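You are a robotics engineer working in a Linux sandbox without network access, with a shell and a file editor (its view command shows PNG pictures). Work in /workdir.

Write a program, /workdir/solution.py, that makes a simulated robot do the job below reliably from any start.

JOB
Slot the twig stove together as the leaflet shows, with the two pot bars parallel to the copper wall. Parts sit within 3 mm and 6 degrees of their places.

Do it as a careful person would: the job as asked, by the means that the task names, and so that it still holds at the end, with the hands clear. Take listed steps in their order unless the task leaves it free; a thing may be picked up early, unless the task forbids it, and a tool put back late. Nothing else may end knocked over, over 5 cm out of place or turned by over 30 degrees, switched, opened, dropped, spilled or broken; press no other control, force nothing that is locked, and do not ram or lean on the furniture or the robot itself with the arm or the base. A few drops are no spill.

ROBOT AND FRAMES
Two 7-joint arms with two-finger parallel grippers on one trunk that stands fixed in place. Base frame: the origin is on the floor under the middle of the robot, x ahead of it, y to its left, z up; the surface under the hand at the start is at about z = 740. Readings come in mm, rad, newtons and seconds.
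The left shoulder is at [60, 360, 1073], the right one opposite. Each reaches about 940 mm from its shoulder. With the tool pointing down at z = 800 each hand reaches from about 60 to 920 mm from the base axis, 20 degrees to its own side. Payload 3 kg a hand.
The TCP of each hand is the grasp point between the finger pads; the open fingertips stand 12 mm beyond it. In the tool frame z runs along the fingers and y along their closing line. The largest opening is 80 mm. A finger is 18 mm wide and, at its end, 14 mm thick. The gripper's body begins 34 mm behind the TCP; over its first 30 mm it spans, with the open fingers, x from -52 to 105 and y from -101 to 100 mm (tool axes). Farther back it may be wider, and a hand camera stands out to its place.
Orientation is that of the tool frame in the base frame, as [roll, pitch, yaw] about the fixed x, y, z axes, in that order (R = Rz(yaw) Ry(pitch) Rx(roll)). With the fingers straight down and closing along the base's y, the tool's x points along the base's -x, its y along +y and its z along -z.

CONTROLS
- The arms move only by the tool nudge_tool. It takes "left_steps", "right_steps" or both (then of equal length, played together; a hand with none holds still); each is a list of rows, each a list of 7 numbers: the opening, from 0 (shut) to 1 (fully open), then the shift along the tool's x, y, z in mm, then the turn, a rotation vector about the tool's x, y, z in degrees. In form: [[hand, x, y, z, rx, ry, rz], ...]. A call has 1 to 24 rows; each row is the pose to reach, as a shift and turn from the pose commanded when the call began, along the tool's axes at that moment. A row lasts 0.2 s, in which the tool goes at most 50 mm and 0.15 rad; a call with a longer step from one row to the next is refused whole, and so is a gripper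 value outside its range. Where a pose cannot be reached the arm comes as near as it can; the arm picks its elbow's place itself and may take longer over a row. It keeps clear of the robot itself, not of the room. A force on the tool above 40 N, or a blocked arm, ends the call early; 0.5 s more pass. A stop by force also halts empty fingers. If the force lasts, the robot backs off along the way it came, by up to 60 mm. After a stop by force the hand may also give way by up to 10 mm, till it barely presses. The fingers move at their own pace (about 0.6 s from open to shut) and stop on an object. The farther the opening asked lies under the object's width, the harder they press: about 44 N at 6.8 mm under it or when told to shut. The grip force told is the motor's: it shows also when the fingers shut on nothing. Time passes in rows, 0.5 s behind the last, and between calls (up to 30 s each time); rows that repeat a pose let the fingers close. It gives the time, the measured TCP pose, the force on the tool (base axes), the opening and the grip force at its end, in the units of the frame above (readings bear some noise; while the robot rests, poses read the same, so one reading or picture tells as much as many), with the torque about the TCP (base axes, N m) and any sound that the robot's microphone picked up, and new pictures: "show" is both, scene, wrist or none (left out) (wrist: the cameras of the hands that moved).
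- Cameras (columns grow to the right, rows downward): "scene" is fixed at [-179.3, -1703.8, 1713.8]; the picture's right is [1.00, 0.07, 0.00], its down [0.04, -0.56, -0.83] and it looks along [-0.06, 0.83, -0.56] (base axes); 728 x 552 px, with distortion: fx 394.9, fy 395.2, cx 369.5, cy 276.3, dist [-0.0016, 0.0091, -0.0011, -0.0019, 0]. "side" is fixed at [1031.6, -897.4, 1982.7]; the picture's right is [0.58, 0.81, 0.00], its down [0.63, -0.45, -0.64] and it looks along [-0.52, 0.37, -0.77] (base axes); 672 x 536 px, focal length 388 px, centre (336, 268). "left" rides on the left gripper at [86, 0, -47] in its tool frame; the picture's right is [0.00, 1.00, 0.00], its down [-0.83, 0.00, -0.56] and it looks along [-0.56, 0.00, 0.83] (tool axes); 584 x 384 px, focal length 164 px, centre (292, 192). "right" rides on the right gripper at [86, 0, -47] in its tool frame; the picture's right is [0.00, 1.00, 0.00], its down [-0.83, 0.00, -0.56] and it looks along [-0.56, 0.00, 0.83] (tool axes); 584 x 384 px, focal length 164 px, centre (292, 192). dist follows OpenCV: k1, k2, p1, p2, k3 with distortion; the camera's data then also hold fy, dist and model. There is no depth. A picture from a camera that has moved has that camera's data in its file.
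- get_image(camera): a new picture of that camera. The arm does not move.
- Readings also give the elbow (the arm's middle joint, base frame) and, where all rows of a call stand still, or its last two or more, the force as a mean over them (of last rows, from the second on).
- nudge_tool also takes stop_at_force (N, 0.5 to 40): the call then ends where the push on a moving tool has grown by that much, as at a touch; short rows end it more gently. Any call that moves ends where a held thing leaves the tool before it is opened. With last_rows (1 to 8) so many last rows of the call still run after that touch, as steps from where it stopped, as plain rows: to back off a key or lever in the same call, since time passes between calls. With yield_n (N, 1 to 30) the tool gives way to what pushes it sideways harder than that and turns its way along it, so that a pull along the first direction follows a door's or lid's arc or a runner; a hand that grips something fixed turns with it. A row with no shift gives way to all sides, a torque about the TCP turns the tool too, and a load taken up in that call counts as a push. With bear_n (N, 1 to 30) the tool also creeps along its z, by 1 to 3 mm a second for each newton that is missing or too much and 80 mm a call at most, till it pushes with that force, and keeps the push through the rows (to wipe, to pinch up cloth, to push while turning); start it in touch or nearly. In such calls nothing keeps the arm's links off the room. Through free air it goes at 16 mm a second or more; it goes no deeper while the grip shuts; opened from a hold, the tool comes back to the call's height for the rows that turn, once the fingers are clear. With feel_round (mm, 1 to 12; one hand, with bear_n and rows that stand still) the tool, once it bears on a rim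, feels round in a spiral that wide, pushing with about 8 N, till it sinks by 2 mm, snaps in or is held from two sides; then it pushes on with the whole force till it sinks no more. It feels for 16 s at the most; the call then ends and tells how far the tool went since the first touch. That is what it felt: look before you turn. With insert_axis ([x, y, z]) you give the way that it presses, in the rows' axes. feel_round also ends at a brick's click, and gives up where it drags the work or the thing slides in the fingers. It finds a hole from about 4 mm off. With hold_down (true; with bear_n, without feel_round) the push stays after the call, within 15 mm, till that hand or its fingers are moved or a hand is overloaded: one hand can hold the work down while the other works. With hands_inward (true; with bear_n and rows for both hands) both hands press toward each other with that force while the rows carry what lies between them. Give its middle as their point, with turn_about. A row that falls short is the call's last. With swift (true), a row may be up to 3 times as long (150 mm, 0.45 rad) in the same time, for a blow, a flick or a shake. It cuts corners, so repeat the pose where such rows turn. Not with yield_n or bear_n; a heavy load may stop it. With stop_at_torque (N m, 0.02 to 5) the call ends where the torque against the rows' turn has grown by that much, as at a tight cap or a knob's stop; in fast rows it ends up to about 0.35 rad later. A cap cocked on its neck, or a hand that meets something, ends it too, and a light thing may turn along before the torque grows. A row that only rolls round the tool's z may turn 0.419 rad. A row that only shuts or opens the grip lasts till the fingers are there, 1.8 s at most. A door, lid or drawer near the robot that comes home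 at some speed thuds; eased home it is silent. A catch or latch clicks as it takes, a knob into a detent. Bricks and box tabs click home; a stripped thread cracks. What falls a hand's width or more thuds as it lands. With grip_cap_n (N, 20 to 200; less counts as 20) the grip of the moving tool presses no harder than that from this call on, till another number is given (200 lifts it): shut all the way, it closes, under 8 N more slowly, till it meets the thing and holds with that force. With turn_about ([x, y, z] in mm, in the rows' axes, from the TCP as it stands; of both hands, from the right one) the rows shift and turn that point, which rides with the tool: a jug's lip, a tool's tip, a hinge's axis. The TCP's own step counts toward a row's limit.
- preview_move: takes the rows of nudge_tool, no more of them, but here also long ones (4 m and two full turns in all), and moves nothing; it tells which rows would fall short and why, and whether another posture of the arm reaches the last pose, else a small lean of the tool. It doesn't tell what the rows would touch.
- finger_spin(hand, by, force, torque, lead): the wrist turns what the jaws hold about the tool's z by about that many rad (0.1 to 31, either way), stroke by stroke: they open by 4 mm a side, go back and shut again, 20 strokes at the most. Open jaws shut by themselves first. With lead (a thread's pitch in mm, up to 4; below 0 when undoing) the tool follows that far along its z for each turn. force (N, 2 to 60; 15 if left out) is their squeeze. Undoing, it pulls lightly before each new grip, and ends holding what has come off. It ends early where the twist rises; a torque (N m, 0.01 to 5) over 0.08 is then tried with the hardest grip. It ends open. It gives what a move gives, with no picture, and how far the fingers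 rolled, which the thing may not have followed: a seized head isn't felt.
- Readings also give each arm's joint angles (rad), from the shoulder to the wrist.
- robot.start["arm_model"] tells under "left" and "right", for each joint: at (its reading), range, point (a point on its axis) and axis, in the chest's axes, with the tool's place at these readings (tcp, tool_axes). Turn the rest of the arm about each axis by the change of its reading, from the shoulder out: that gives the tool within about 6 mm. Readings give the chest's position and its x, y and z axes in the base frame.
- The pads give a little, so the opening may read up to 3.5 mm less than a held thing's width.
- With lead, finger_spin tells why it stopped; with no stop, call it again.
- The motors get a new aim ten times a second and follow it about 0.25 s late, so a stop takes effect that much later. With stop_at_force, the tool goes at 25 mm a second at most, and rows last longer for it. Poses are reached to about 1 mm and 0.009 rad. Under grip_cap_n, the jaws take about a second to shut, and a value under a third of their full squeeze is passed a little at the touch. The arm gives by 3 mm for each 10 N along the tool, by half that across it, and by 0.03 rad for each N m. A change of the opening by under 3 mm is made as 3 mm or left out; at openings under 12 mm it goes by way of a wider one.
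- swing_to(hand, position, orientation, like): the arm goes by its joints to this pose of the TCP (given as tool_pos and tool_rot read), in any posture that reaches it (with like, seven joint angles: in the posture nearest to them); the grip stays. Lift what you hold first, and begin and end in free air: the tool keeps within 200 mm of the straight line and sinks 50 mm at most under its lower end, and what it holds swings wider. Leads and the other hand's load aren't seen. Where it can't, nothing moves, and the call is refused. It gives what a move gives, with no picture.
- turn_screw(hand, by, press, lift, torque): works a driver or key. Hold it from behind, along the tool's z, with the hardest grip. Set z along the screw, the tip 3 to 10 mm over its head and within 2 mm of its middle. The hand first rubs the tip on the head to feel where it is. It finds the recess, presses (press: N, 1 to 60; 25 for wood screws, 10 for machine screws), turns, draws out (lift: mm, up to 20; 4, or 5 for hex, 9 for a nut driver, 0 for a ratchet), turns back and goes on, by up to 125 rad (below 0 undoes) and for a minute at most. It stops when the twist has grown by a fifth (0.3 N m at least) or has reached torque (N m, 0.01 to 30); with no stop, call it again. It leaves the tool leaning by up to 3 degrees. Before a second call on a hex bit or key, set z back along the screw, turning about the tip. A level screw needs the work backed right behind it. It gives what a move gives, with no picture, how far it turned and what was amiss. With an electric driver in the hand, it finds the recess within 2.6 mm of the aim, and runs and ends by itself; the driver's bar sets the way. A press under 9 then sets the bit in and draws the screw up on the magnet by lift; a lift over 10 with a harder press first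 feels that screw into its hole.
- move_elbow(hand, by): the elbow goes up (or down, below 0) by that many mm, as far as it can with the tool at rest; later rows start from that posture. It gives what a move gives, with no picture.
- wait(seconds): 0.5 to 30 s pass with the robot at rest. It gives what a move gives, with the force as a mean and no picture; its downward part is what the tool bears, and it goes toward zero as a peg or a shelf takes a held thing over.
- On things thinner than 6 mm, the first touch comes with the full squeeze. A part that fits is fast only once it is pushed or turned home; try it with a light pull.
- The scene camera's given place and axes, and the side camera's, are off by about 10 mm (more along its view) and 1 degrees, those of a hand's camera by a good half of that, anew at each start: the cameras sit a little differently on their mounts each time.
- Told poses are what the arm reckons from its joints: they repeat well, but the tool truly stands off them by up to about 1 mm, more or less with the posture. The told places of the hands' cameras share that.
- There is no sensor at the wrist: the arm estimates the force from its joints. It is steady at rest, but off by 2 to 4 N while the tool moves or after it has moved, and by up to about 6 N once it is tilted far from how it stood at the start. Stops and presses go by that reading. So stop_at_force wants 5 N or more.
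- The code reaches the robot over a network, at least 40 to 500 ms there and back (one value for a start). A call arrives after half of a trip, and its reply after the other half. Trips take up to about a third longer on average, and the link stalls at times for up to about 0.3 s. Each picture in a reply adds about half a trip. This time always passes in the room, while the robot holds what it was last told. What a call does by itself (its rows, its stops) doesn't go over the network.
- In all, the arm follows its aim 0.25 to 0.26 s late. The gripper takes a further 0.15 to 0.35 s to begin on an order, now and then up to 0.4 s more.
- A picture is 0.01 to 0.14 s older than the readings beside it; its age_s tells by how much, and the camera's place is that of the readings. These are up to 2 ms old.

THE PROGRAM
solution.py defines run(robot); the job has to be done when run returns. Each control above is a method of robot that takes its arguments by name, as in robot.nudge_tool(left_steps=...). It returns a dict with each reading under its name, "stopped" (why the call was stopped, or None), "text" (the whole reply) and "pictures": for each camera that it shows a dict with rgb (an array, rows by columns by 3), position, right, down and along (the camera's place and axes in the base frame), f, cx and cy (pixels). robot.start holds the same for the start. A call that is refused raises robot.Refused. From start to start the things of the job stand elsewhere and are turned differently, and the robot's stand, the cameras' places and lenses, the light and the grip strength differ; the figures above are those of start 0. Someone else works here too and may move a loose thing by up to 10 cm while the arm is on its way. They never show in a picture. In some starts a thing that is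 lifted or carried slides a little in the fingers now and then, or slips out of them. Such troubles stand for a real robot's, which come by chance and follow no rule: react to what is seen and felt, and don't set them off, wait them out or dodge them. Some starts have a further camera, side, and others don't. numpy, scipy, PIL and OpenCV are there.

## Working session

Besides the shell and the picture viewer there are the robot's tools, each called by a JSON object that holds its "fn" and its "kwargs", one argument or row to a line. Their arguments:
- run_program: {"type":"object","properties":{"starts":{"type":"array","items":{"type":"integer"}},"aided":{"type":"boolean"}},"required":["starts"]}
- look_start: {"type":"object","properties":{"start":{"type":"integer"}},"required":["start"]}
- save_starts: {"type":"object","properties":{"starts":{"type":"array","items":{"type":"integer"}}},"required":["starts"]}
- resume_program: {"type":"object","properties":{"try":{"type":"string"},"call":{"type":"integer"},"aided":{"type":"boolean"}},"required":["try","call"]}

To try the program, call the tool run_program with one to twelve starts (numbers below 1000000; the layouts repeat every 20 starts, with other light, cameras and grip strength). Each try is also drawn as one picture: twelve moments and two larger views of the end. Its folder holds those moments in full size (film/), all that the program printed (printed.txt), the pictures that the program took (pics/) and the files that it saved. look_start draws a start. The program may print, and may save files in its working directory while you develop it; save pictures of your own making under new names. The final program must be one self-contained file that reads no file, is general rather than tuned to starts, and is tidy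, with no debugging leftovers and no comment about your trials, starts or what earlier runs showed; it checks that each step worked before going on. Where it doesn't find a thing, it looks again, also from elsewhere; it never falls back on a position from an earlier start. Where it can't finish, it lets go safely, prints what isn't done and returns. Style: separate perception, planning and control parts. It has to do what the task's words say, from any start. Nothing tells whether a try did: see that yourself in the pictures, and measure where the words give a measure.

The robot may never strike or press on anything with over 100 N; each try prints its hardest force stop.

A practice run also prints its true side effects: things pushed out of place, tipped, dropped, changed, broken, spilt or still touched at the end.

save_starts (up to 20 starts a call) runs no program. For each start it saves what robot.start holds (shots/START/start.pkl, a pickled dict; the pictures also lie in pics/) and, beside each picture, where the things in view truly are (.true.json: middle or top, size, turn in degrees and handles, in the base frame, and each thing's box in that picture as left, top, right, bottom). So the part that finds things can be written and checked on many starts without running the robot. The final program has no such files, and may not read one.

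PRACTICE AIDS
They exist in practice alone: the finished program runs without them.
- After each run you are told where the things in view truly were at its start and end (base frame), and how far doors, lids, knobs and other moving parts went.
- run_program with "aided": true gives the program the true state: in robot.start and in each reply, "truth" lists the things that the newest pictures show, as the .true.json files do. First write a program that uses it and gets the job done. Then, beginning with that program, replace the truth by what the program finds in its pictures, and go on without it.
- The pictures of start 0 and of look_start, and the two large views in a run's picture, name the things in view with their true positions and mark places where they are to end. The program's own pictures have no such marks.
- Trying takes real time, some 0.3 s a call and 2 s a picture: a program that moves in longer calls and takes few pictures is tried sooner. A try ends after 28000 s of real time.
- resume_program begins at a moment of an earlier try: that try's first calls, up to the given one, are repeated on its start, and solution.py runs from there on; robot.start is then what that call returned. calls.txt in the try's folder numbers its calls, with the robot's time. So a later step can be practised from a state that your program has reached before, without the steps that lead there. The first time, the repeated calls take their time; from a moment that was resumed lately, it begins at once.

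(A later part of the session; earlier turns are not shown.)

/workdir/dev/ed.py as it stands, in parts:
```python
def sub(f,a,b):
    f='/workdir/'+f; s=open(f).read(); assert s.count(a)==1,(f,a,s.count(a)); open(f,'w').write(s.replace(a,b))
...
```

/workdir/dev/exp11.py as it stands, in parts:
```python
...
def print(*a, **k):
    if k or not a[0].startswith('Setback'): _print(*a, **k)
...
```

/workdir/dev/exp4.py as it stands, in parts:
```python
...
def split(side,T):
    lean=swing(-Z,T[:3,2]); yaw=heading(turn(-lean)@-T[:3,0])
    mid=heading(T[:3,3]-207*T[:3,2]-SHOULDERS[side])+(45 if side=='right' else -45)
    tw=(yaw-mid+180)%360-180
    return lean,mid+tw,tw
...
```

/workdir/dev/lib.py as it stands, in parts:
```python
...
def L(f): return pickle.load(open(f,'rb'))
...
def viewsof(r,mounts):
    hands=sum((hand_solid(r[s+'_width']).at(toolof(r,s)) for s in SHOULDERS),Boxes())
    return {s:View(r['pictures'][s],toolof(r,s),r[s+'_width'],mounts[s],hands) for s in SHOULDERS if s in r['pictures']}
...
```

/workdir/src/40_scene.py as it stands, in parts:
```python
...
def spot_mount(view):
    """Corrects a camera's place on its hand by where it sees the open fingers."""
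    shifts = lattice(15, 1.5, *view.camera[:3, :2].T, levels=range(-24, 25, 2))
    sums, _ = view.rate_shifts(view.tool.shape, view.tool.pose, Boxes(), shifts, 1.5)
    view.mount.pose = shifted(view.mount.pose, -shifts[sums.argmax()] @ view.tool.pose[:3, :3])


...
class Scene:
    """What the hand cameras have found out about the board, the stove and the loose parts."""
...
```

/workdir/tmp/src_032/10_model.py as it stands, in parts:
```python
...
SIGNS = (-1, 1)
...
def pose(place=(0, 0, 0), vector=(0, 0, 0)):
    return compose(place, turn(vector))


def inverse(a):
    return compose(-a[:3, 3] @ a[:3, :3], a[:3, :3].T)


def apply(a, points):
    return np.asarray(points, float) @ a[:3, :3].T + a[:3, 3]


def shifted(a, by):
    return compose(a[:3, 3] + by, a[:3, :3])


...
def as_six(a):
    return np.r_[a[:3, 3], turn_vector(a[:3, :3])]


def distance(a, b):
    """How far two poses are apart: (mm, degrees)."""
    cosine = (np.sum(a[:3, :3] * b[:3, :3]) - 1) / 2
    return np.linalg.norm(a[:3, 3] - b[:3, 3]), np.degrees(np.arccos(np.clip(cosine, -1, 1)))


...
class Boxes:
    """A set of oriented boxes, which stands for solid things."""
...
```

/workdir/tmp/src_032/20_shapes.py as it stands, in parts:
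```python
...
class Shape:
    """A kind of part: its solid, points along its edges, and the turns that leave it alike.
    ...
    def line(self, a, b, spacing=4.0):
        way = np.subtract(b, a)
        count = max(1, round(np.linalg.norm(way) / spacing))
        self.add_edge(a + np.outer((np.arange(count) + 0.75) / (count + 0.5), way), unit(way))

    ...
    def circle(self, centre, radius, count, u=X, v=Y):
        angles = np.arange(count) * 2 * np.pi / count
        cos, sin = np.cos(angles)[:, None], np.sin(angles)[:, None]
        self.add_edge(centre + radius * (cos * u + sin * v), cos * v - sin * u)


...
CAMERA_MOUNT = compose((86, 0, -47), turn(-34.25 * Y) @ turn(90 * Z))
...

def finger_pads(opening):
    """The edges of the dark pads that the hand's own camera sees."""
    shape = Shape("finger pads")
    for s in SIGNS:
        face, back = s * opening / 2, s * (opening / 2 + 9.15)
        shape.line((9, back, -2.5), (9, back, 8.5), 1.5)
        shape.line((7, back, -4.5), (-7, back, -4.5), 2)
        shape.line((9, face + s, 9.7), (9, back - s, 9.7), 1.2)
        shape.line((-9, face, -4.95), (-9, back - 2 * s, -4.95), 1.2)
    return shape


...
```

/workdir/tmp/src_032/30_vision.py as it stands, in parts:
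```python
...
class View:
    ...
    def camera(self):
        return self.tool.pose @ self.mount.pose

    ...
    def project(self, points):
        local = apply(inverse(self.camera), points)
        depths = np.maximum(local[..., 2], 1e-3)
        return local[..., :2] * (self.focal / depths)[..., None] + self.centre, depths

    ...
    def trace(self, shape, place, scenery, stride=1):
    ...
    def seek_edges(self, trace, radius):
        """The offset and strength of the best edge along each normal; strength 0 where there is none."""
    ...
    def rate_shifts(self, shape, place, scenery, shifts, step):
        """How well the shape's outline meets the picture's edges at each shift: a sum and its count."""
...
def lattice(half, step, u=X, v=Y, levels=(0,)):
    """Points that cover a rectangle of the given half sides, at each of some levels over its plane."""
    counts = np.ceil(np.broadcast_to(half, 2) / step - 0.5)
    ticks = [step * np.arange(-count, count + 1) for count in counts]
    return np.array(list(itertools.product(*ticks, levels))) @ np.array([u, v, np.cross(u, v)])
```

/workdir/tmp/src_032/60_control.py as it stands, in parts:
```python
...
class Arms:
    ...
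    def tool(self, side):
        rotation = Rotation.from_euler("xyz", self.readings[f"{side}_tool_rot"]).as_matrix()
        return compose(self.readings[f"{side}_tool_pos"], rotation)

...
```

```bash
cd /workdir; cat src/50_plan.py
```

```text
# =============================================================================
# Planning: what the arms can reach, and the ways between poses
# =============================================================================

POINTING_DOWN = np.diag([-1.0, 1.0, -1.0])
UPPER_ARM, FOREARM, FOREARM_KINK = 326.6, 392.8, 12.1
WRIST_BACK, WRIST_ASIDE = 207.0, 88.0    # from the TCP to the wrist's middle
FULL_STRETCH = 716.0
ROLL_MIDDLE = {"left": -45, "right": 45}
ROLL_RANGE = 150
HEADROOM = 22.0
FREE_PACE, CARRY_PACE = 40.0, 25.0    # mm a row


class Posture:
    """How an arm stands, elbow up, with its tool at a pose."""

    def __init__(self, side, tool):
        self.tool, axis = tool, tool[:3, 2]
        self.flange = tool[:3, 3] - WRIST_BACK * axis
        outward = square_to(self.flange - SHOULDERS[side], axis)
        self.wrist = self.flange - WRIST_ASIDE * outward
        line = self.wrist - SHOULDERS[side]
        self.stretch = np.linalg.norm(line)
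        ahead, up = unit(line), square_to(Z, unit(line))
        dip = np.arccos(min(1, (self.stretch ** 2 + FOREARM ** 2 - UPPER_ARM ** 2) / (2 * self.stretch * FOREARM)))
        self.elbow = self.wrist - FOREARM * (np.cos(dip) * ahead - np.sin(dip) * up)
        forearm = turn(np.cross(up, ahead) * FOREARM_KINK) @ unit(self.wrist - self.elbow)
        self.bend = np.linalg.norm(swing(forearm, axis)) * np.sign(forearm @ outward)
        zero = unit(square_to(forearm, axis) + outward)
        self.roll = wrap(np.degrees(np.arctan2(-zero @ tool[:3, 1], -zero @ tool[:3, 0])) - ROLL_MIDDLE[side])
        self.inward = -heading(line) * OUTWARD[side]
        self.lean = swing(-Z, axis)
        about = heading(line) + ROLL_MIDDLE[side] + self.roll
        self.yaw = about + wrap(heading(turn(-self.lean) @ -tool[:3, 0]) - about)

    @property
    def strain(self):
        """A cost that grows toward the arm's limits; infinite beyond them."""
        if not (270 < self.stretch < FULL_STRETCH and abs(self.roll) < ROLL_RANGE and 5 < self.bend < 150):
            return np.inf
        excess = self.stretch - 670, 400 - self.stretch, abs(self.roll) - 110, 30 - self.bend, self.inward - 35
        return np.maximum(excess, 0) @ (0.8, 0.1, 0.4, 1.5, 2)

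    def solid(self, opening):
        middle = (self.elbow + self.wrist) / 2
        return (hand_solid(opening).at(self.tool) + Boxes.beam(2 * self.wrist - self.flange, self.flange, 50)
                + Boxes.beam(middle, self.wrist, 65) + Boxes.beam(self.elbow, middle, 90))


def pointing(place, yaw, pitch=0):
    """A tool pose: fingers down, camera looking toward the heading, pitched up toward it."""
    return compose(place, turn(Z * yaw) @ turn(-Y * pitch) @ POINTING_DOWN)


def drawn_in(side, tool):
    """The pose, moved toward the shoulder as far as is needed to bring it into reach."""
    back = unit((SHOULDERS[side] - tool[:3, 3]) * (1, 1, 0))
    return shifted(tool, 1.1 * back * max(0, Posture(side, tool).stretch - FULL_STRETCH + 1))


def leg(side, a, b, pace):
    """Poses from a to b, a row apart, turning the way round that the wrist allows."""
    first, last = Posture(side, a), Posture(side, b)
    yaw, lean = last.yaw - first.yaw, last.lean - first.lean
    if distance(a, b)[1] < 20:
        yaw = wrap(yaw)
    rows = int(max(distance(a, b)[0] / pace, np.hypot(yaw, np.linalg.norm(lean)) / 7)) + 1
    return [compose(a[:3, 3] + share * (b[:3, 3] - a[:3, 3]),
                    turn(first.lean + share * lean) @ turn(Z * (first.yaw + share * yaw)) @ POINTING_DOWN)
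            for share in np.arange(1, rows + 1) / rows]


def arc(hinge, a, b, point, rows=20):
    """Poses from a to b that lead a point of the tool round the hinge's x axis."""
    first, last = (complex(*apply(inverse(hinge) @ tool, point)[1:]) for tool in (a, b))
    turning = turn_vector(b[:3, :3] @ a[:3, :3].T)
    shares = np.arange(1, rows + 1) / rows
    return [compose(apply(hinge, (0, spot.real, spot.imag)), turn(share * turning) @ a[:3, :3]) @ pose(-point)
            for share, spot in zip(shares, first * (last / first) ** shares)]


def route(side, start, goal, load, ceiling):
    """Up, across above everything, and down.  The load is what the hand carries, in the tool's frame, or None.

    An empty hand points straight down while it turns far, since turning it aslant swings the elbow out.
    """
    moving, pace = hand_solid(FULL_OPENING) + (load or Boxes()), CARRY_PACE if load else FREE_PACE

    def raised(tool):
        return drawn_in(side, shifted(tool, Z * max(0, ceiling - moving.at(tool).lowest())))

    first, last = Posture(side, raised(start)), Posture(side, raised(goal))
    stops = [first.tool, last.tool]
    if not load and abs(first.roll - last.roll) > 30:
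        third = (last.tool[:3, 3] - first.tool[:3, 3]) / 3
        stops[1:1] = pointing(first.tool[:3, 3] + third, first.yaw), pointing(last.tool[:3, 3] - third, last.yaw)
    across = [raised(tool) for a, b in zip(stops, stops[1:]) for tool in leg(side, a, b, pace)]
    rise, fall = leg(side, start, stops[0], pace), leg(side, across[-1], goal, pace)
    return rise + rise[-1:] + across + across[-1:] + fall


def passes(side, path, other_arm):
    return all(Posture(side, tool).solid(None).gap(other_arm) > 25 for tool in path)


# =============================================================================
# Planning: grips, and places to look from
# =============================================================================

@dataclass(eq=False)
class Grip:
    pose: np.ndarray    # the tool's, in the part's frame
    width: float
    cost: float

    def opening(self, play):
        return min(FULL_OPENING, self.width + 2 * play)


def grips_at(place, width, tilts, yaw=0, cost=0, rise=0):
    """Grips from above, tilted about the closing line.  Rise keeps a tilted finger's corner as high."""
    return [Grip(pointing(place + Z * rise * abs(tilt) / 90, yaw, tilt), width, cost + abs(tilt)) for tilt in tilts]


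def side_grips(place, width, tilts, yaw):
    """Grips on a part that lies on its side; the place is given as it lies."""
    return [Grip(pose(vector=-ON_ITS_SIDE) @ grip.pose, width, grip.cost)
            for turned in (yaw, yaw + 180) for grip in grips_at(place, width, tilts, turned)]


TILTS = range(-40, 41, 10)
WALL_GRIPS = grips_at((0, 0, WALL_HEIGHT - 9), 2, TILTS)
GRIPS = {
    PAN: [grip for s in SIGNS for grip in grips_at((-PITCH, s * PITCH, 28), 22.4, (0, 15, 30), rise=9)],
    BASKET: grips_at((0, 0, 24), 72, TILTS),
    POST: grips_at((0, 0, 88), 16, range(-60, 61, 10)),
    VENTED_WALL: WALL_GRIPS,
    COPPER_WALL: WALL_GRIPS,
    FRAME: [grip for yaw in (0, 90) for s in SIGNS
            for grip in grips_at(turn(Z * yaw) @ (0, s * 41.25, 17.5), 2.5, TILTS, yaw, rise=9)],
    BAR: [grip for x in (0, -20, 20) for grip in grips_at((x, 0, 26.5), 4, TILTS, cost=abs(x), rise=6)],
}
SIDE_GRIPS = {
    POST: [grip for z in (18, 36, 54) for grip in side_grips((0, -z, 7), 16, TILTS[::2], 90)],
    BAR: [grip for x in (-47, -30, 30, 47) for grip in side_grips((x, -11, 10), 20.4 + 3 * (abs(x) > 35), [0], 0)],
}
PICK_PLAY, RELEASE_PLAY = 9.0, 5.0    # between an open finger and the part
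LOOK_HEIGHT = 45.0     # of the open hand over its grip, and
HOVER_HEIGHT = 22.0    # of a carried part over its seat's mouth, when they are measured
MEETING_APPROACH = 140.0
TIPPING_OPENING = 60.0
BESIDE_THE_WINDOW = 38.0    # where the fingers can press on the copper wall


class Tipping(NamedTuple):
    """How one finger pushes a fallen wall against a holder, and then leads its free edge up."""
    pad: np.ndarray        # where the finger meets the edge, in the tool's frame
    behind: np.ndarray     # the tool's pose before the push
    beyond: np.ndarray     # and where the push is aimed


@dataclass(eq=False)
class Transfer:
    """How one hand takes a part to its seat."""
    side: str
    part: Part
    seat: Seat
    grip: Grip
    source: np.ndarray    # the part's pose, of those that look alike
    target: np.ndarray    # its pose when seated, in the pan's frame
    lean: np.ndarray      # how the fingers tip it in its slot, where it stands too far away otherwise
    relay: "Transfer" = None    # how the other hand takes it over, where this one cannot seat it
    tipping: Tipping = None     # how a fallen wall is first stood up at the source

    @property
    def grasp(self):
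        return leaning(self.source, self.lean) @ self.grip.pose


class Planner:
    def __init__(self, scene):
        self.scene = scene

    def obstacles(self, without=None):
        return self.scene.solids(without) + SURROUNDINGS.at(self.scene.board)

    def route(self, side, start, goal, carried=None):
        load = carried and carried.part.shape.solid.at(inverse(carried.grip.pose))
        return route(side, start, goal, load, self.scene.solids(carried and carried.part).highest() + HEADROOM)

    def rest_pose(self, side, back=0):
        """Over the near side of the board's own end, out of the other arm's way."""
        return pointing((520 - back, self.scene.board[1, 3] + 400 * OUTWARD[side], 1020 + back), 0)

    def resting_arm(self, side):
        return Posture(side, self.rest_pose(side)).solid(None).grown(25)

    def hover_pose(self, transfer):
        seated = self.scene.pan @ transfer.target @ transfer.grip.pose
        return shifted(seated, Z * (transfer.seat.depth + HOVER_HEIGHT))

    def survey_poses(self, side, lap):
        """Looks at the hand's own half of the board, turned and tilted enough to calibrate its camera."""
        if self.scene.board is None:
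            return [pointing((480 + 60 * lap, 180 * OUTWARD[side], 1150), 0, 10)]
        looks = ((-60, 190, 230, -30, 25), (-30, 190, 190, -100, 0), (-30, 230, 190, 45, 0), (-90, 180, 230, -60, -12))
        return [drawn_in(side, self.scene.board @ pointing((x - 40 * lap, OUTWARD[side] * y, z + 30 * lap),
                                                           OUTWARD[side] * (yaw - 15 * lap), pitch))
                for x, y, z, yaw, pitch in looks]

    @staticmethod
    def best_hold(side, shape, place, grip, lift, play, obstacles):
        """The cheapest of a part's alike poses for this grip, and its cost."""
        rated = []
        for alike in (place @ turned for turned in shape.alike):
            tool = alike @ grip.pose
            if tool[2, 2] < 0.1:
                low, high = Posture(side, tool), Posture(side, shifted(tool, Z * lift))
                rated.append((max(low.strain, high.strain) + 0.03 * abs(low.yaw), alike, low))
        best = np.inf, None
        for cost, alike, posture in sorted(rated, key=lambda item: item[0]):
            if cost >= best[0]:
                break
            body_gap = posture.solid(None).gap(obstacles, 15)
            finger_gap = fingers(grip.opening(play)).at(posture.tool).gap(obstacles, 4)
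            if body_gap > 2 and finger_gap > -1:
                best = min(best, (cost + 15 - body_gap + 3 * (4 - finger_gap), alike), key=lambda item: item[0])
        return best

    def placings(self, side, seat, pan, obstacles):
        """The grips with which a hand can seat a part: the cost, the grip and the part's pose on the pan."""
        for grip in GRIPS[seat.shape]:
            cost, target = self.best_hold(side, seat.shape, pan @ seat.pose, grip, seat.depth + HEADROOM,
                                          RELEASE_PLAY, obstacles)
            if cost < np.inf:
                yield cost + grip.cost, grip, inverse(pan) @ target

    def transfers(self, seat, places, pan, tip):
        """The ways to bring one of the parts, each from its place, to the seat; with their merits."""
        for side in SIDES:
            around = {part: self.obstacles(part) + self.resting_arm(OTHER[side]) for part in places}
            placings = self.placings(side, seat, pan, next(iter(around.values())))
            for (placing, grip, target), (part, place) in itertools.product(placings, places.items()):
                lean = tip * place[:3, 0] * np.sign((place[:3, 3] - SHOULDERS[side]) @ place[:3, 1])
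                picking, source = self.best_hold(side, part.shape, leaning(place, lean), grip, 50, PICK_PLAY,
                                                 around[part])
                crossing = max(0, (pan[1, 3] - place[1, 3]) * OUTWARD[side])
                if picking < np.inf:
                    yield (-(picking + placing + 0.15 * crossing),
                           Transfer(side, part, seat, grip, leaning(source, -lean), target, lean))

    def relays(self, first, placings):
        """The ways for the other hand to take a part over in mid-air, each with its merit."""
        side = OTHER[first.side]
        middle = pose(self.scene.board[:3, 3] * (1, 0.5, 1) + (-80, 0, 280))
        for tilt, yaw in itertools.product((30, 45), range(0, 360, 30)):
            meeting = middle @ pose(vector=X * tilt * OUTWARD[first.side]) @ pose(vector=Z * yaw)
            giving = Posture(first.side, meeting @ first.grip.pose)
            giver = giving.solid(first.grip.width)
            for placing, grip, target in placings if giving.strain < np.inf else ():
                taking = Posture(side, meeting @ grip.pose)
                gap = taking.solid(grip.opening(PICK_PLAY)).gap(giver, 30)
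                if taking.strain < np.inf and gap > 8:
                    slant = (giving.lean @ giving.lean + taking.lean @ taking.lean) / 100
                    yield (2 * gap - placing - giving.strain - taking.strain - slant,
                           Transfer(side, first.part, first.seat, grip, meeting, target, 0 * X))

    def handovers(self, seat, part):
        """The ways to lift a fallen part with one hand and seat it with the other, each with its merit."""
        for side in SIDES:
            around = self.obstacles(part)
            placings = list(self.placings(OTHER[side], seat, self.scene.pan, around + self.resting_arm(side)))
            for grip in SIDE_GRIPS.get(part.shape, ()):
                picking, source = self.best_hold(side, part.shape, part.pose, grip, 50, PICK_PLAY,
                                                 around + self.resting_arm(OTHER[side]))
                first = Transfer(side, part, seat, grip, source, None, 0 * X)
                for merit, relay in self.relays(first, placings) if picking < np.inf else ():
                    yield merit - picking - grip.cost, replace(first, relay=relay)

    def stands(self, wall):
        """Upright poses against the holders' sides, abreast of a fallen wall; their y points away from the holder."""
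        for (kinds, place), yaw in itertools.product(HOLDERS, (0, 180)):
            holder = self.scene.board @ place @ pose(vector=Z * yaw)
            if kinds is WALLS and wall.shape in WALLS and abs(holder[:3, 0] @ wall.pose[:3, 0]) > 0.85:
                yield holder @ pose((np.clip(apply(inverse(holder), wall.middle)[0], -40, 40), 8.5, 0))

    def tippings(self, seat, wall, stand, edge):
        """The ways to stand a wall up and seat it, each with its merit.  The edge is given in the stand's frame."""
        obstacles = self.obstacles(wall)
        spots = (0, edge[1] + 12, max(1, edge[2] - 3)), (0, WALL_HEIGHT - 10, 19 if edge[2] > 8 else 1)
        for merit, transfer in self.transfers(seat, {wall: stand}, self.scene.pan, 0):
            slanted = leaning(transfer.grasp, -12 * stand[:3, 0])[:3, :3]
            pad = (Y * np.sign(slanted[:, 1] @ stand[:3, 1]) * TIPPING_OPENING / 2
                   + Z * (PAD_END + 6 * abs(slanted[2, 0])))
            tipping = Tipping(pad, *(compose(apply(stand, spot), slanted) @ pose(-pad) for spot in spots))
            posture = Posture(transfer.side, tipping.behind)
            if posture.strain < np.inf and posture.solid(TIPPING_OPENING).gap(obstacles) > 1.5:
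                yield merit - posture.strain, replace(transfer, tipping=tipping)

    def rescues(self, seat, part):
        """The ways to bring a fallen part to the seat, each with its merit."""
        yield from self.handovers(seat, part)
        for stand in self.stands(part):
            foot, edge = sorted(apply(inverse(stand) @ part.pose, (0 * Z, WALL_HEIGHT * Z)), key=Y.dot)
            if (6 if foot[2] > 8 else -4) < foot[1] < 25 and abs(edge[0]) < 25:
                yield from self.tippings(seat, part, stand, edge)

    def clearings(self, seat, part):
        """Shifts after which a fallen part could be taken, shortest first: to a holder's side, or into the open."""
        shifts = []
        for stand in self.stands(part):
            if any(self.tippings(seat, part, stand, (0, WALL_HEIGHT, 20))):
                points = apply(inverse(stand) @ part.pose, part.shape.points)
                shifts.append(stand[:3, :3] @ (-points[:, 0].mean(), 3 - points[:, 1].min(), 0))
        yield from sorted(shifts, key=np.linalg.norm)
        rest = self.scene.solids(part).grown(10)
        for shift in sorted(lattice(90, 15), key=np.linalg.norm):
            if any(self.best_hold(side, part.shape, shifted(part.pose, shift), grip, 50, PICK_PLAY, rest)[0] < 40
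                   for side in SIDES for grip in SIDE_GRIPS.get(part.shape, ())):
                yield shift

    def drags(self, seat, part):
        """The ways to slide a part that lies about flat under shut fingers: the hand, the tool's pose, the shift."""
        rest, obstacles, upward = self.scene.solids(part), self.obstacles(part), upward_axis(part.pose)
        spot = part.middle + part.pose[:3, 0] * BESIDE_THE_WINDOW * (part.shape is COPPER_WALL)
        for shift in self.clearings(seat, part) if upward[2] > 0.92 else ():
            way = shift + Z * max(0, -shift @ upward / upward[2])
            lane = [part.shape.solid.at(shifted(part.pose, share * way)) for share in np.linspace(0.1, 1, 10)]
            if (8 < np.linalg.norm(shift) < 110 and sum(lane, Boxes()).gap(rest) > -3
                    and np.all(abs(apply(inverse(self.scene.board), part.middle + shift)[:2]) < BOARD_HALF)):
                rated = []
                for side, yaw in itertools.product(SIDES, range(0, 360, 30)):
                    tool = pointing(spot + Z * FINGERTIP, heading(shift) + yaw)
                    postures = [Posture(side, shifted(tool, by)) for by in (0, shift, Z * LOOK_HEIGHT)]
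                    strain = max(posture.strain for posture in postures)
                    solids = map(Posture.solid, postures, (0, 0, FULL_OPENING))
                    if strain < np.inf and all(solid.gap(obstacles) > 0 for solid in solids):
                        rated.append((-strain - 0.1 * abs(postures[0].roll), (side, tool, shift)))
                yield from best_first(rated)

    def transfer(self, seat, parts, pan):
        """The easiest way to bring one of the parts to the seat; None if no hand can."""
        for tip in (0, 3, 5, 7) if seat.shape in WALLS else (0,):
            for best in best_first(self.transfers(seat, {part: part.pose for part in parts}, pan, tip)):
                return best
        return None

    def next_transfer(self, seats):
        """The transfer to the first of the seats that can be filled, of a fallen part if any; or None."""
        parts = self.scene.parts_for(seats[0])
        rescued = (best for part in parts if part.fallen for seat in seats
                   for best in best_first(self.rescues(seat, part)))
        direct = (self.transfer(seat, parts, self.scene.pan) for seat in seats)
        return next(filter(None, itertools.chain(rescued, direct)), None)

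    def parking(self, fallen):
        """The transfer that takes the copper wall out of a fallen wall's way, to a free holder; or None."""
        def remoteness(place):
            return np.linalg.norm(place[:3, 3] - fallen.middle)

        for wall in self.scene.loose:
            if wall.shape is COPPER_WALL and fallen.shape is VENTED_WALL:
                place = max(self.scene.free_holders(wall) + [wall.pose], key=remoteness)
                if remoteness(place) > remoteness(wall.pose) + 15:
                    holder = Seat(COPPER_WALL, inverse(self.scene.pan) @ place, HOLDER_HEIGHT, 8)
                    return self.transfer(holder, [wall], self.scene.pan)
        return None

    def shortfall(self, seats):
        """The shift toward the robot that brings the seats on the stove's far side into reach, with 5 mm to spare."""
        def needed(seat):
            return next((nearer for nearer in range(0, 46, 3)
                         if self.transfer(seat, self.scene.parts_for(seat), shifted(pan, (nearer - 5) * way))), 0)

        pan = self.scene.pan
        way = -square_to(pan[:3, 3], Z)
        return way * max(needed(seat) for seat in seats if seat.pose[0, 3] > 0)

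    def stove_grips(self, shift):
        """The ways to slide the pan, best first: the hand, the grip and the tool's pose."""
        obstacles, rated = self.obstacles(), []
        for side, grip in itertools.product(SIDES, GRIPS[PAN]):
            cost, pan = self.best_hold(side, PAN, self.scene.pan, grip, 50, RELEASE_PLAY,
                                       obstacles + self.scene.loose_solids().at(pose(-shift)))
            if cost < np.inf:
                rated.append((-cost - grip.cost, (side, grip, pan @ grip.pose)))
        return best_first(rated)

    def viewpoint(self, transfer):
        """Where the open hand looks at a part before it grips: over it, and a little beside a thin plate."""
        over = shifted(transfer.grasp, Z * LOOK_HEIGHT)
        inward = over[:3, 1] * np.sign((SHOULDERS[transfer.side] - over[:3, 3]) @ over[:3, 1])
        for aside in (25, -25) if transfer.part.shape in (*WALLS, BAR) else ():
            posture = Posture(transfer.side, shifted(over, aside * inward))
            if posture.strain < np.inf and posture.solid(FULL_OPENING).gap(self.obstacles()) > 10:
                return posture.tool
        return over

    def lookouts(self, side, point, line, near, least):
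        """Poses from which a hand's camera sees a point, best first: close by, and looking along a line.

        The length of the line is how much farther away it is worth going for that.
        """
        obstacles = self.obstacles() + self.resting_arm(OTHER[side])
        bearing, rated = heading(point - SHOULDERS[side]), []
        height = max(point[2] + 90, self.scene.board[2, 3] + 195)
        for yaw, away, higher in itertools.product(bearing + np.arange(-75, 76, 15), range(least, 391, 30), (0, 60)):
            way = turn(Z * yaw) @ X
            tool = pointing((*(point - away * way)[:2], height + higher), yaw, 15) @ pose(-CAMERA_MOUNT[:3, 3])
            posture = Posture(side, tool)
            if posture.strain < np.inf and posture.solid(FULL_OPENING).gap(obstacles) > 20:
                rated.append((-away - 2 * higher + abs(way @ line) - 3 * posture.strain
                              - 0.1 * distance(tool, near)[0], tool))
        return best_first(rated)

    def lookout(self, transfer, here, working_arm):
        """Where the free hand sees the part over its seat from the side, without being in the way; or None."""
        side, free, hover = transfer.side, OTHER[transfer.side], self.hover_pose(transfer)
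        work = self.route(side, transfer.grasp, hover, transfer)
        work += leg(side, hover, shifted(hover, -Z * (transfer.seat.depth + HOVER_HEIGHT)), 30)
        middle = apply(hover @ inverse(transfer.grip.pose), transfer.part.shape.points.mean(0))
        return next((tool for tool in self.lookouts(free, middle, 150 * hover[:3, 1], here, 210)
                     if passes(side, work[::-1], Posture(free, tool).solid(FULL_OPENING))
                     and passes(free, self.route(free, here, tool), working_arm)), None)

    def round_tour(self, side, point):
        """Poses from which a hand's camera sees a point from three sides."""
        lines = [turn(Z * (heading(point - SHOULDERS[side]) + yaw)) @ X * 700 for yaw in (-60, 0, 60)]
        stops = [tool for line in lines for tool in self.lookouts(side, point, line, pose(point), 90)[:1]]
        return stops or [self.rest_pose(side)]
```

```bash
cd /workdir; ls runs | sed 's/_start.*//' | sort | uniq -c | tr '\n' ' '; ls runs/*/mounts.pkl | wc -l; ls runs/034_start176 | head -30; cat dev/tail.py; cat dev/show.py; df -h . | tail -1
```

```text
      1 002       1 003       1 004       1 005       6 006       1 007       1 008       4 009      12 010      12 011       6 012       4 013       1 014       1 015      12 016       2 017       2 018       2 019       8 020       4 021       6 022       4 023      12 024       4 025       1 026      12 027      12 028      12 029       4 030       3 031      12 032      12 033      12 034 40
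calls.txt
film
film.png
log.txt
pics
printed.txt
solution.py
v001.pkl
v002.pkl
v003.pkl
v004.pkl
v005.pkl
v006.pkl
v007.pkl
v008.pkl
v009.pkl
v010.pkl
v011.pkl
v012.pkl
v013.pkl
v014.pkl
v015.pkl
v016.pkl
v017.pkl
v018.pkl
v019.pkl
v020.pkl
v021.pkl
v022.pkl
v023.pkl


# ---------------------------------------------------------------- development tail
import pickle, time, traceback, functools
np.set_printoptions(precision=2, suppress=True, linewidth=220)
_L = {'job': None, 'n': 0, 'f': None}
def _log(*a):
    if _L['f'] is None: _L['f'] = open('log.txt', 'a')
    print('%6.1f' % _L['job'].arms.readings['time_s'], *a, file=_L['f'], flush=True)
def _wrap(owner, name, after=None, before=None):
    orig = globals()[name] if owner is None else getattr(owner, name)
    @functools.wraps(orig)
    def f(*a, **k):
        pre = before(*a, **k) if before else None
        t = time.process_time()
        try: r = orig(*a, **k)
        except Setback as e:
            if not getattr(e, 'told', 0): e.told = 1; _log('SETBACK in', name, e)
            raise
        t = time.process_time() - t
        if t > 3: _log('   slow', name, round(t, 1))
        if after: after(r, pre, *a, **k)
        return r
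    if owner is None: globals()[name] = f
    else: setattr(owner, name, f)
def _state(j):
    s = j.scene
    return dict(mounts={k: m.pose for k, m in s.mounts.items()}, board=s.board, pan=s.pan, loose=[(p.shape.name, p.pose) for p in s.loose],
                filled=[j.seats.index(x) for x in s.filled], openings=dict(j.arms.openings), in_hand=j.in_hand,
                astray=j.astray and s.loose.index(j.astray), carried=j.carried and (j.carried.side, s.loose.index(j.carried.part), j.carried.grip.pose))
_pics = {}
_truth = {}
def _picture(s, side):
    r = s.robot.get_image(camera=side); _pics[side] = r['pictures'][side]; _truth[side] = r.get('truth'); return _pics[side]
Arms.picture = _picture
def _views(r, p, j, *a):
    _L['n'] += 1; pickle.dump(dict(j.arms.readings, pictures=dict(_pics), truths=dict(_truth), state=_state(j)), open('v%03d.pkl' % _L['n'], 'wb')); _log('views', _L['n']); _pics.clear(); _truth.clear()
_wrap(Job, 'take_views', _views)
def _adj(r, p, views, bodies, scenery, radii, cameras=True):
    _log('    fit', ' | '.join('%s %.2f/%d %s' % (b.shape.name, b.support, b.in_view, as_six(inverse(b.prior) @ b.pose) if b.doubt[0] > .01 else '') for b in bodies),
         *(['tools'] + ['%.1f/%.2f' % distance(v.tool.pose, v.tool.prior) for v in views] if cameras else []))
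_wrap(None, 'adjust', _adj)
_wrap(None, 'notch_evidence', lambda r, *a: _log('    notch', round(r)))
_wrap(Scene, 'find', lambda r, p, s, v, part, *a: _log('FIND', part.shape.name, r, as_six(part.pose)))
_wrap(None, 'redness', lambda r, *a: _log('    redness %.2f' % r))
_wrap(Scene, 'dislodged', lambda r, *a: r and _log('DISLODGED', r.shape.name, as_six(r.pose)))
def _send(r, p, s, paths, **o):
    for side, path in paths.items():
        R = s.readings
        _log('  mv', side[0], len(path), o.get('stop_at_force', ''), 'TOUCH' if r else '', np.array(R[side + '_tool_pos']), 'err', s.tool(side)[:3, 3] - path[-1][:3, 3], '%.1f' % distance(s.tool(side), path[-1])[1],
             'w', R[side + '_width'], 'F', R[side + '_contact_force'], 'j', np.array(R[side + '_joint angles']), 'ey', round(R[side + '_elbow'][1]))
_wrap(Arms, 'send', _send)
_wrap(Arms, 'follow')
_wrap(Arms, 'raise_elbow', lambda r, p, s, side: p != s.readings[side + '_joint angles'][2] and _log('  elbow', side, p, s.readings[side + '_joint angles'][2]), lambda s, side: s.readings[side + '_joint angles'][2])
_wrap(Planner, 'transfer', lambda r, p, s, seat, parts, pan: pan is s.scene.pan and _log('PLAN', seat.shape.name, r and (r.side, r.grip.cost, as_six(r.source), r.lean)))
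_wrap(Planner, 'shortfall', lambda r, *a: _log('SHORTFALL', r))
_wrap(Scene, 'count_if_seated', lambda r, p, s, part, seats: _log('SEATED', r, part.shape.name, as_six(inverse(s.pan @ seats[0].pose) @ part.shape.nearest_alike(part.pose, s.pan @ seats[0].pose))))
_wrap(Job, 'survey', lambda r, p, j: _log('SURVEY', as_six(j.scene.board), as_six(j.scene.pan), *[as_six(inverse(CAMERA_MOUNT) @ m.pose) for m in j.scene.mounts.values()]))
for _n in ('pick_up', 'put_in', 'advance', 'seek', 'check', 'post_lookout', 'put_back', 'withdraw'): _wrap(Job, _n)
_wrap(Job, '__init__', lambda r, p, j, robot: _L.update(job=j))
_wrap(Job, 'aim', lambda r, p, j, t, k: _log('INHAND', t.part.shape.name, as_six(j.in_hand @ t.grip.pose), 'w', j.arms.width(t.side)))
# usage: show.py rundir n1 n2 ... : both hand pictures of those views, cropped around the stove
import sys; sys.path.insert(0,'/workdir/dev')
from lib import *
def sceneof(r):
    st=r['state']; s=Scene(); s.mounts={k:Body(m,CERTAIN) for k,m in st['mounts'].items()}
    s.board,s.pan=st['board'],st['pan']; SH={x.name:x for x in NAMES.values()}
    s.loose=[Part(SH[n],p) for n,p in st['loose']]; seats=[x for st_ in leaflet_steps() for x in st_]
    s.filled=[seats[i] for i in st['filled']]; return s
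if __name__=='__main__':
    ims=[]
    for n in sys.argv[2:]:
        r=L(f'/workdir/runs/{sys.argv[1]}/v{int(n):03d}.pkl'); s=sceneof(r); V=viewsof(r,s.mounts)
        for k,v in V.items(): ims.append(draw(v,[],box=s.pan[:3,3]+80*Z,sc=3,size=(240,200)))
    grid(ims,'/workdir/tmp/show.png',2) if False else cv2.imwrite('/workdir/tmp/show.png',np.vstack([np.hstack(ims[i:i+2]) for i in range(0,len(ims),2)]))
/dev/vda        252G   18G   64G  23% /
```

```bash
cd /workdir/dev; cat > t_spot.py <<'E'
import sys; sys.path.insert(0,'/workdir/dev')
from show import *
from multiprocessing import Pool
def cases():
    out=[]
    for d in sorted(glob.glob('/workdir/runs/0[123]*_start*')):
        vs=sorted(glob.glob(d+'/v*.pkl'))
        if len(vs)<12: continue
        try:
            r=L(vs[0]); m=L(vs[-1])['state']['mounts']
        except Exception as e: continue
        if 'state' not in r or r['state']['board'] is not None: continue
        out.append((d[14:],r,m))
    seen=set(); o2=[]
    for c in out[::-1]:
        k=c[0].split('start')[1]
        if k not in seen: seen.add(k); o2.append(c)
    return o2[::-1]
if __name__=='__main__':
    C=cases(); print(len(C)); pickle.dump(C,open('/workdir/tmp/spotcases.pkl','wb'))
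    E=[]
    for d,r,m in C:
        s=Scene(); V=viewsof(r,s.mounts)
        for k,v in V.items():
            spot_mount(v); e=as_six(inverse(m[k])@s.mounts[k].pose); t=as_six(inverse(CAMERA_MOUNT)@m[k]); E.append(np.r_[e,t])
            if np.linalg.norm(e[:3])>2.5: print(d,k,e,'true',t)
    E=np.array(E); print(E.mean(0),E.std(0),abs(E).max(0),sep='\n')
E
time python t_spot.py
```

```text
121
012_start21 right [-2.21  0.51 -1.07  0.31  0.72 -0.22] true [ 0.7   2.51 -2.9  -0.31 -0.72  0.22]
020_start57 right [-2.4   1.18  2.9  -0.23  0.06 -0.04] true [ 0.91  1.83 11.1   0.23 -0.06  0.04]
020_start58 left [ 1.61  1.72  3.08  0.05  0.04 -0.47] true [ 2.91 -0.24  4.92 -0.05 -0.04  0.47]
027_start113 left [-2.88 -1.24  0.62 -0.47  1.12 -0.27] true [-1.62 -1.74  5.44  0.47 -1.12  0.27]
032_start156 right [ 0.81  0.91  3.13 -0.36  0.65 -0.16] true [-5.27 -2.39  2.85  0.36 -0.65  0.16]
034_start176 left [ 3.16  1.94  2.78 -0.14 -0.15  0.24] true [ 2.82 -7.92 13.23  0.14  0.15 -0.24]
[-0.09 -0.14  0.08 -0.07  0.02 -0.03  0.16  0.18  1.06  0.07 -0.02  0.03]
[0.86 0.78 0.82 0.34 0.35 0.33 3.51 3.44 6.95 0.34 0.35 0.33]
[ 3.16  2.33  3.13  1.11  1.12  1.13 12.96  8.85 19.32  1.11  1.12  1.13]
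real	0m27.639s
user	0m25.698s
sys	0m1.878s
```

```bash
cd /workdir; grep -n -E "SURVEY|tools" runs/034_start176/log.txt | head -8 | cut -c1-420
```

```text
14:  17.7     fit board 0.88/1498 [-0.57 -0.48 -0.41 -0.06  0.01  0.6 ] tools 0.8/0.12 0.8/0.06 1.5/0.06 1.1/0.13 1.1/0.23 0.7/0.12 2.5/0.23 0.4/0.08 2.7/0.14 0.9/0.18
18:  17.7     fit board 0.90/1497 [-1.   -0.81 -0.3  -0.05 -0.01  0.7 ] | ash pan 0.92/570 [-0.12  0.02 -0.27 -0.17 -0.11 -0.02] | top frame 0.97/728 [ 0.09 -0.14 -0.21 -0.01 -0.15  0.1 ] | fire basket 0.92/247 [-0.31 -0.01 -0.05  0.04 -0.39  0.37] tools 0.8/0.07 0.8/0.07 2.0/0.05 0.7/0.14 3.4/0.10 0.6/0.10 2.5/0.22 0.6/0.13 2.4/0.11 0.8/0.15
32:  49.1     fit board 0.86/1406 [-0.41  1.55 -0.02 -0.05 -0.02  0.62] tools 2.2/0.18 1.1/0.14 1.4/0.23 1.2/0.11 2.1/0.58 1.1/0.15 2.0/0.30 1.1/0.10 2.6/0.23 0.7/0.16
36:  49.1     fit board 0.87/1398 [-1.18  1.96 -0.13 -0.03 -0.    0.79] | ash pan 0.90/606 [-0.82  0.43  0.35 -0.24 -0.12  0.17] | top frame 0.97/744 [ 0.03  0.66 -0.41  0.01 -0.25  0.15] | fire basket 0.93/246 [-1.15  0.33  0.11  0.14  0.1  -4.96] tools 1.5/0.06 0.9/0.12 1.4/0.13 0.7/0.11 1.8/0.17 0.6/0.14 2.6/0.28 0.9/0.17 1.8/0.06 0.4/0.12
50:  79.4     fit board 0.82/1389 [-1.78  0.53 -0.28 -0.03 -0.05  0.83] tools 1.9/0.09 1.2/0.08 1.4/0.14 2.1/0.06 1.5/0.49 2.0/0.08 2.3/0.31 1.3/0.13 2.1/0.18 1.2/0.18
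54:  79.4     fit board 0.90/1353 [-2.26  2.33 -0.04 -0.01 -0.05  0.98] | ash pan 0.94/554 [-0.28  1.89  0.07  0.18 -0.07  0.21] | top frame 0.97/733 [ 0.12  1.8   0.12  0.08 -0.16  0.23] | fire basket 0.97/258 [-0.45  1.39 -0.07 -0.41 -0.3   8.77] tools 0.6/0.08 0.1/0.06 0.7/0.06 0.3/0.10 1.1/0.06 0.7/0.05 0.9/0.10 0.4/0.12 0.7/0.06 0.5/0.10
61:  79.4 SURVEY [728.78  29.36 748.96  -0.01  -0.05  -0.02] [754.23  29.61 748.96   0.     0.     0.01] [ 2.82 -7.92 13.23  0.14  0.15 -0.24] [ 3.1  -0.97 -3.84 -0.16  0.27 -0.8 ]
66:  99.5     fit board 0.89/159  | stove 0.88/155 [-1.05  0.15 -0.15 -0.05  0.    0.08] tools 0.3/0.12 1.0/0.05
```

```bash
cd /workdir/dev; cat > /tmp/a.py <<'E'
import sys; sys.path.insert(0,'/workdir/dev')
from show import *
C={c[0]:c for c in L('/workdir/tmp/spotcases.pkl')}
rows=[]
for d,k in (('034_start176','left'),('020_start57','right'),('032_start156','right')):
    _,r,m=C[d]; s=Scene(); v=viewsof(r,s.mounts)[k]; spot_mount(v); ms=v.mount.pose
    ims=[]
    for sgn in (-1,1):
        v.mount.pose=m[k]
        c=v.project(apply(v.tool.pose,(0,sgn*50,-4)))[0]; x0,y0=int(c[0]-50),int(c[1]-40); sc=7
        im=cv2.resize((255*(np.clip(v.image[y0:y0+80,x0:x0+100,::-1],0,255)/255)**.65).astype('u1'),None,fx=sc,fy=sc,interpolation=cv2.INTER_CUBIC)
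        for mp,col in ((m[k],(0,255,0)),(ms,(0,0,255))):
            v.mount.pose=mp
            for u in v.project(apply(v.tool.pose,v.tool.shape.points))[0]:
                x,y=np.round((u-(x0,y0)+.5)*sc-.5).astype(int); cv2.circle(im,(int(x),int(y)),2,col,-1)
        ims.append(im)
    rows.append(np.hstack(ims))
cv2.imwrite('/workdir/tmp/look3.png',np.vstack(rows[:2]))
E
python /tmp/a.py
```

```text
(no output)
```

View /workdir/tmp/look3.png

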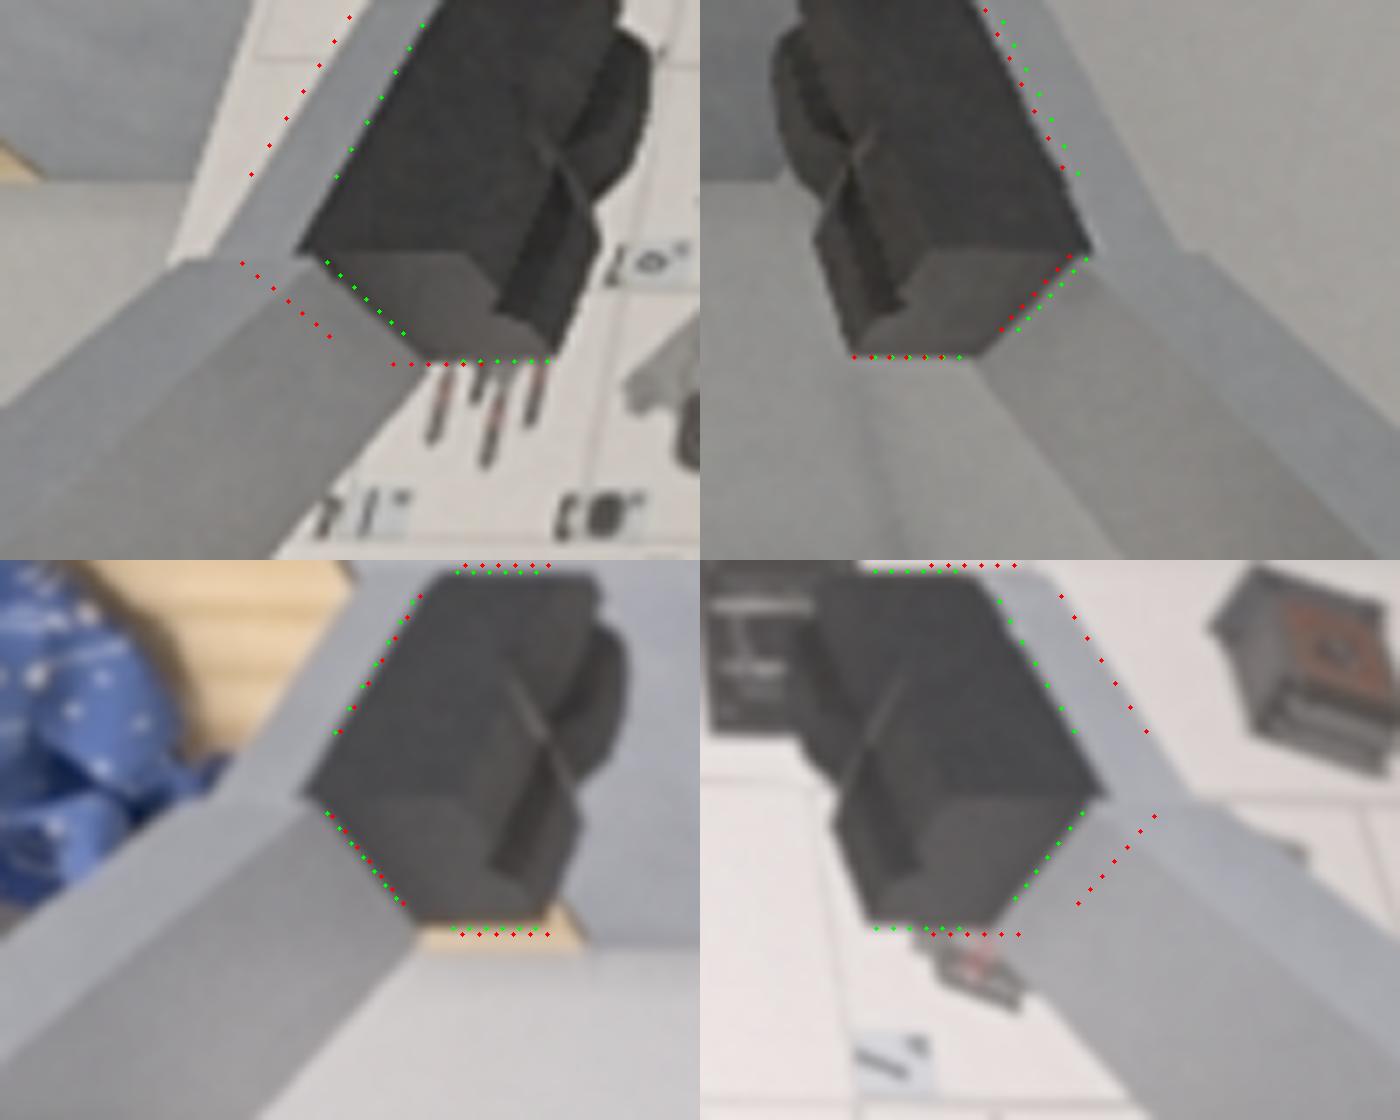

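```bash
cd /workdir/dev; cat > /tmp/a.py <<'E'
import sys; sys.path.insert(0,'/workdir/dev')
from show import *
from multiprocessing import Pool
C=L('/workdir/tmp/spotcases.pkl')
def pads(opening,outer):
    shape=finger_pads(opening)
    if outer:
        for s in SIGNS: shape.line((9,s*(opening/2+outer),-2.5),(9,s*(opening/2+outer),8.5),1.5)
    return shape
def spot(view,shape,step,zs):
    shifts = lattice(15, step, *view.camera[:3, :2].T, levels=np.arange(-27, 27.1, zs))
    sums, n = view.rate_shifts(shape, view.tool.pose, Boxes(), shifts, step)
    b=sums.argmax(); far=np.linalg.norm(shifts-shifts[b],axis=1)>3.5
    return shifted(view.mount.pose, -shifts[b] @ view.tool.pose[:3, :3]), (sums[b]-sums[far].max())/n
def one(c):
    d,r,m=c; s=Scene(); V=viewsof(r,s.mounts); out=[]
    for k,v in V.items():
        row=[]
        for outer,step,zs in OPT:
            t=time.process_time(); p,mg=spot(v,pads(80,outer),step,zs); row.append((distance(p,m[k])[0],mg,time.process_time()-t))
        out.append(row)
    return out
OPT=[(0,1.5,2),(0,1,1.5),(0,1,1),(13.7,1.5,2),(13.7,1,1.5)]
if __name__=='__main__':
    R=np.array([r for o in Pool(2).map(one,C) for r in o])
    for i,o in enumerate(OPT): print(o,'err mean %.2f'%R[:,i,0].mean(),np.sort(R[:,i,0])[-6:],'margin',np.percentile(R[:,i,1],[0,2,10,50]),'t %.2f'%R[:,i,2].mean())
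E
time python /tmp/a.py
```

```text
multiprocessing.pool.RemoteTraceback: 
"""
Traceback (most recent call last):
  File "/tmp/a.py", line 20, in one
    t=time.process_time(); p,mg=spot(v,pads(80,outer),step,zs); row.append((distance(p,m[k])[0],mg,time.process_time()-t))
                                ~~~~^^^^^^^^^^^^^^^^^^^^^^^^^^
  File "/tmp/a.py", line 13, in spot
    b=sums.argmax(); far=np.linalg.norm(shifts-shifts[b],axis=1)>3.5
      ^^^^^^^^^^^
AttributeError: 'int' object has no attribute 'argmax'
"""

The above exception was the direct cause of the following exception:

Traceback (most recent call last):
  File "/tmp/a.py", line 25, in <module>
    R=np.array([r for o in Pool(2).map(one,C) for r in o])
                           ~~~~~~~~~~~^^^^^^^
AttributeError: 'int' object has no attribute 'argmax'

real	0m1.729s
user	0m1.206s
sys	0m0.998s
```

```bash
cd /workdir/dev; sed -i 's/    shifts = lattice(15, step/    view.tool.shape=shape; shifts = lattice(15, step/' /tmp/a.py; time python /tmp/a.py
```

```text
(0, 1.5, 2) err mean 1.26 [2.45 3.18 3.98 4.66 4.96 5.56] margin [0.   0.02 0.06 0.16] t 0.09
(0, 1, 1.5) err mean 1.09 [2.12 2.3  2.36 2.46 3.73 4.01] margin [0.   0.06 0.11 0.18] t 0.09
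(0, 1, 1) err mean 1.04 [2.04 2.05 2.32 2.46 2.48 4.01] margin [0.   0.07 0.12 0.18] t 0.13
(13.7, 1.5, 2) err mean 1.22 [2.34 2.4  3.18 3.98 4.23 4.96] margin [0.   0.03 0.07 0.16] t 0.03
(13.7, 1, 1.5) err mean 1.06 [2.08 2.12 2.23 2.28 2.32 2.46] margin [0.07 0.08 0.12 0.19] t 0.10
real	0m58.757s
user	1m43.225s
sys	0m9.208s
```

```bash
cd /workdir/dev; cat > /tmp/b.py <<'E'
import sys; sys.path.insert(0,'/workdir/dev')
from show import *
C=L('/workdir/tmp/spotcases.pkl')
res={9.15:[],13.7:[]}
for d,r,m in C:
    s=Scene(); V=viewsof(r,s.mounts)
    for k,v in V.items():
        v.mount.pose=m[k]
        for o in res:
            for sg in SIGNS:
                sh=Shape('x'); sh.line((9,sg*(40+o),-2.5),(9,sg*(40+o),8.5),1.5); v.tool.shape=sh
                t=v.trace(sh,v.tool.pose,Boxes()); off,st=v.seek_edges(t,3)
                if (st>0).sum()>4:
                    per=np.sum((v.project(apply(v.tool.pose,t.points+Y*sg))[0]-t.pixels)*t.normals,1)
                    res[o].append(o+np.median((off/per)[st>0]))
for o,x in res.items(): print(o,len(x),np.percentile(x,[2,10,50,90,98]))
E
python /tmp/b.py
```

```text
9.15 484 [8.72 8.93 9.11 9.25 9.41]
13.7 457 [13.62 13.76 14.   14.3  14.49]
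```

```bash
cd /workdir; cp -r src tmp/src_034; cat > /tmp/e.py <<'E'
import sys; sys.path.insert(0,'/workdir/dev')
from ed import *
sub('20_shapes.py','''def finger_pads(opening):
    """The edges of the dark pads that the hand's own camera sees."""
    shape = Shape("finger pads")
    for s in SIGNS:
        face, back = s * opening / 2, s * (opening / 2 + 9.15)
        shape.line((9, back, -2.5), (9, back, 8.5), 1.5)
''','''def finger_pads(opening):
    """The edges that the hand's own camera sees of the dark pads, and of the fingers behind them."""
    shape = Shape("finger pads")
    for s in SIGNS:
        face, back, outside = s * (opening / 2 + np.array([0, 9.15, 14]))
        for y in (back, outside):
            shape.line((9, y, -2.5), (9, y, 8.5), 1.5)
''')
sub('40_scene.py','''    shifts = lattice(15, 1.5, *view.camera[:3, :2].T, levels=range(-24, 25, 2))
    sums, _ = view.rate_shifts(view.tool.shape, view.tool.pose, Boxes(), shifts, 1.5)''','''    shifts = lattice(16, 1, *view.camera[:3, :2].T, levels=np.arange(-27, 28, 1.5))
    sums, _ = view.rate_shifts(view.tool.shape, view.tool.pose, Boxes(), shifts, 1)''')
E
cat dev/ed.py; python /tmp/e.py; diff -r src tmp/src_034
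```

```text
def sub(f,a,b):
    f='/workdir/'+f; s=open(f).read(); assert s.count(a)==1,(f,a,s.count(a)); open(f,'w').write(s.replace(a,b))
def between(f,a,b,new):
    f='/workdir/'+f; s=open(f).read(); assert s.count(a)==1,(f,a,s.count(a)); i=s.index(a); j=s.index(b,i) if b else len(s); open(f,'w').write(s[:i]+new+s[j:])Traceback (most recent call last):
  File "/tmp/e.py", line 3, in <module>
    sub('20_shapes.py','''def finger_pads(opening):
    ~~~^^^^^^^^^^^^^^^^^^^^^^^^^^^^^^^^^^^^^^^^^^^^
        """The edges of the dark pads that the hand's own camera sees."""
        ^^^^^^^^^^^^^^^^^^^^^^^^^^^^^^^^^^^^^^^^^^^^^^^^^^^^^^^^^^^^^^^^^
    ...<10 lines>...
                shape.line((9, y, -2.5), (9, y, 8.5), 1.5)
                ^^^^^^^^^^^^^^^^^^^^^^^^^^^^^^^^^^^^^^^^^^
    ''')
    ^^^^
  File "/workdir/dev/ed.py", line 2, in sub
    f='/workdir/'+f; s=open(f).read(); assert s.count(a)==1,(f,a,s.count(a)); open(f,'w').write(s.replace(a,b))
                       ~~~~^^^
FileNotFoundError: [Errno 2] No such file or directory: '/workdir/20_shapes.py'
```

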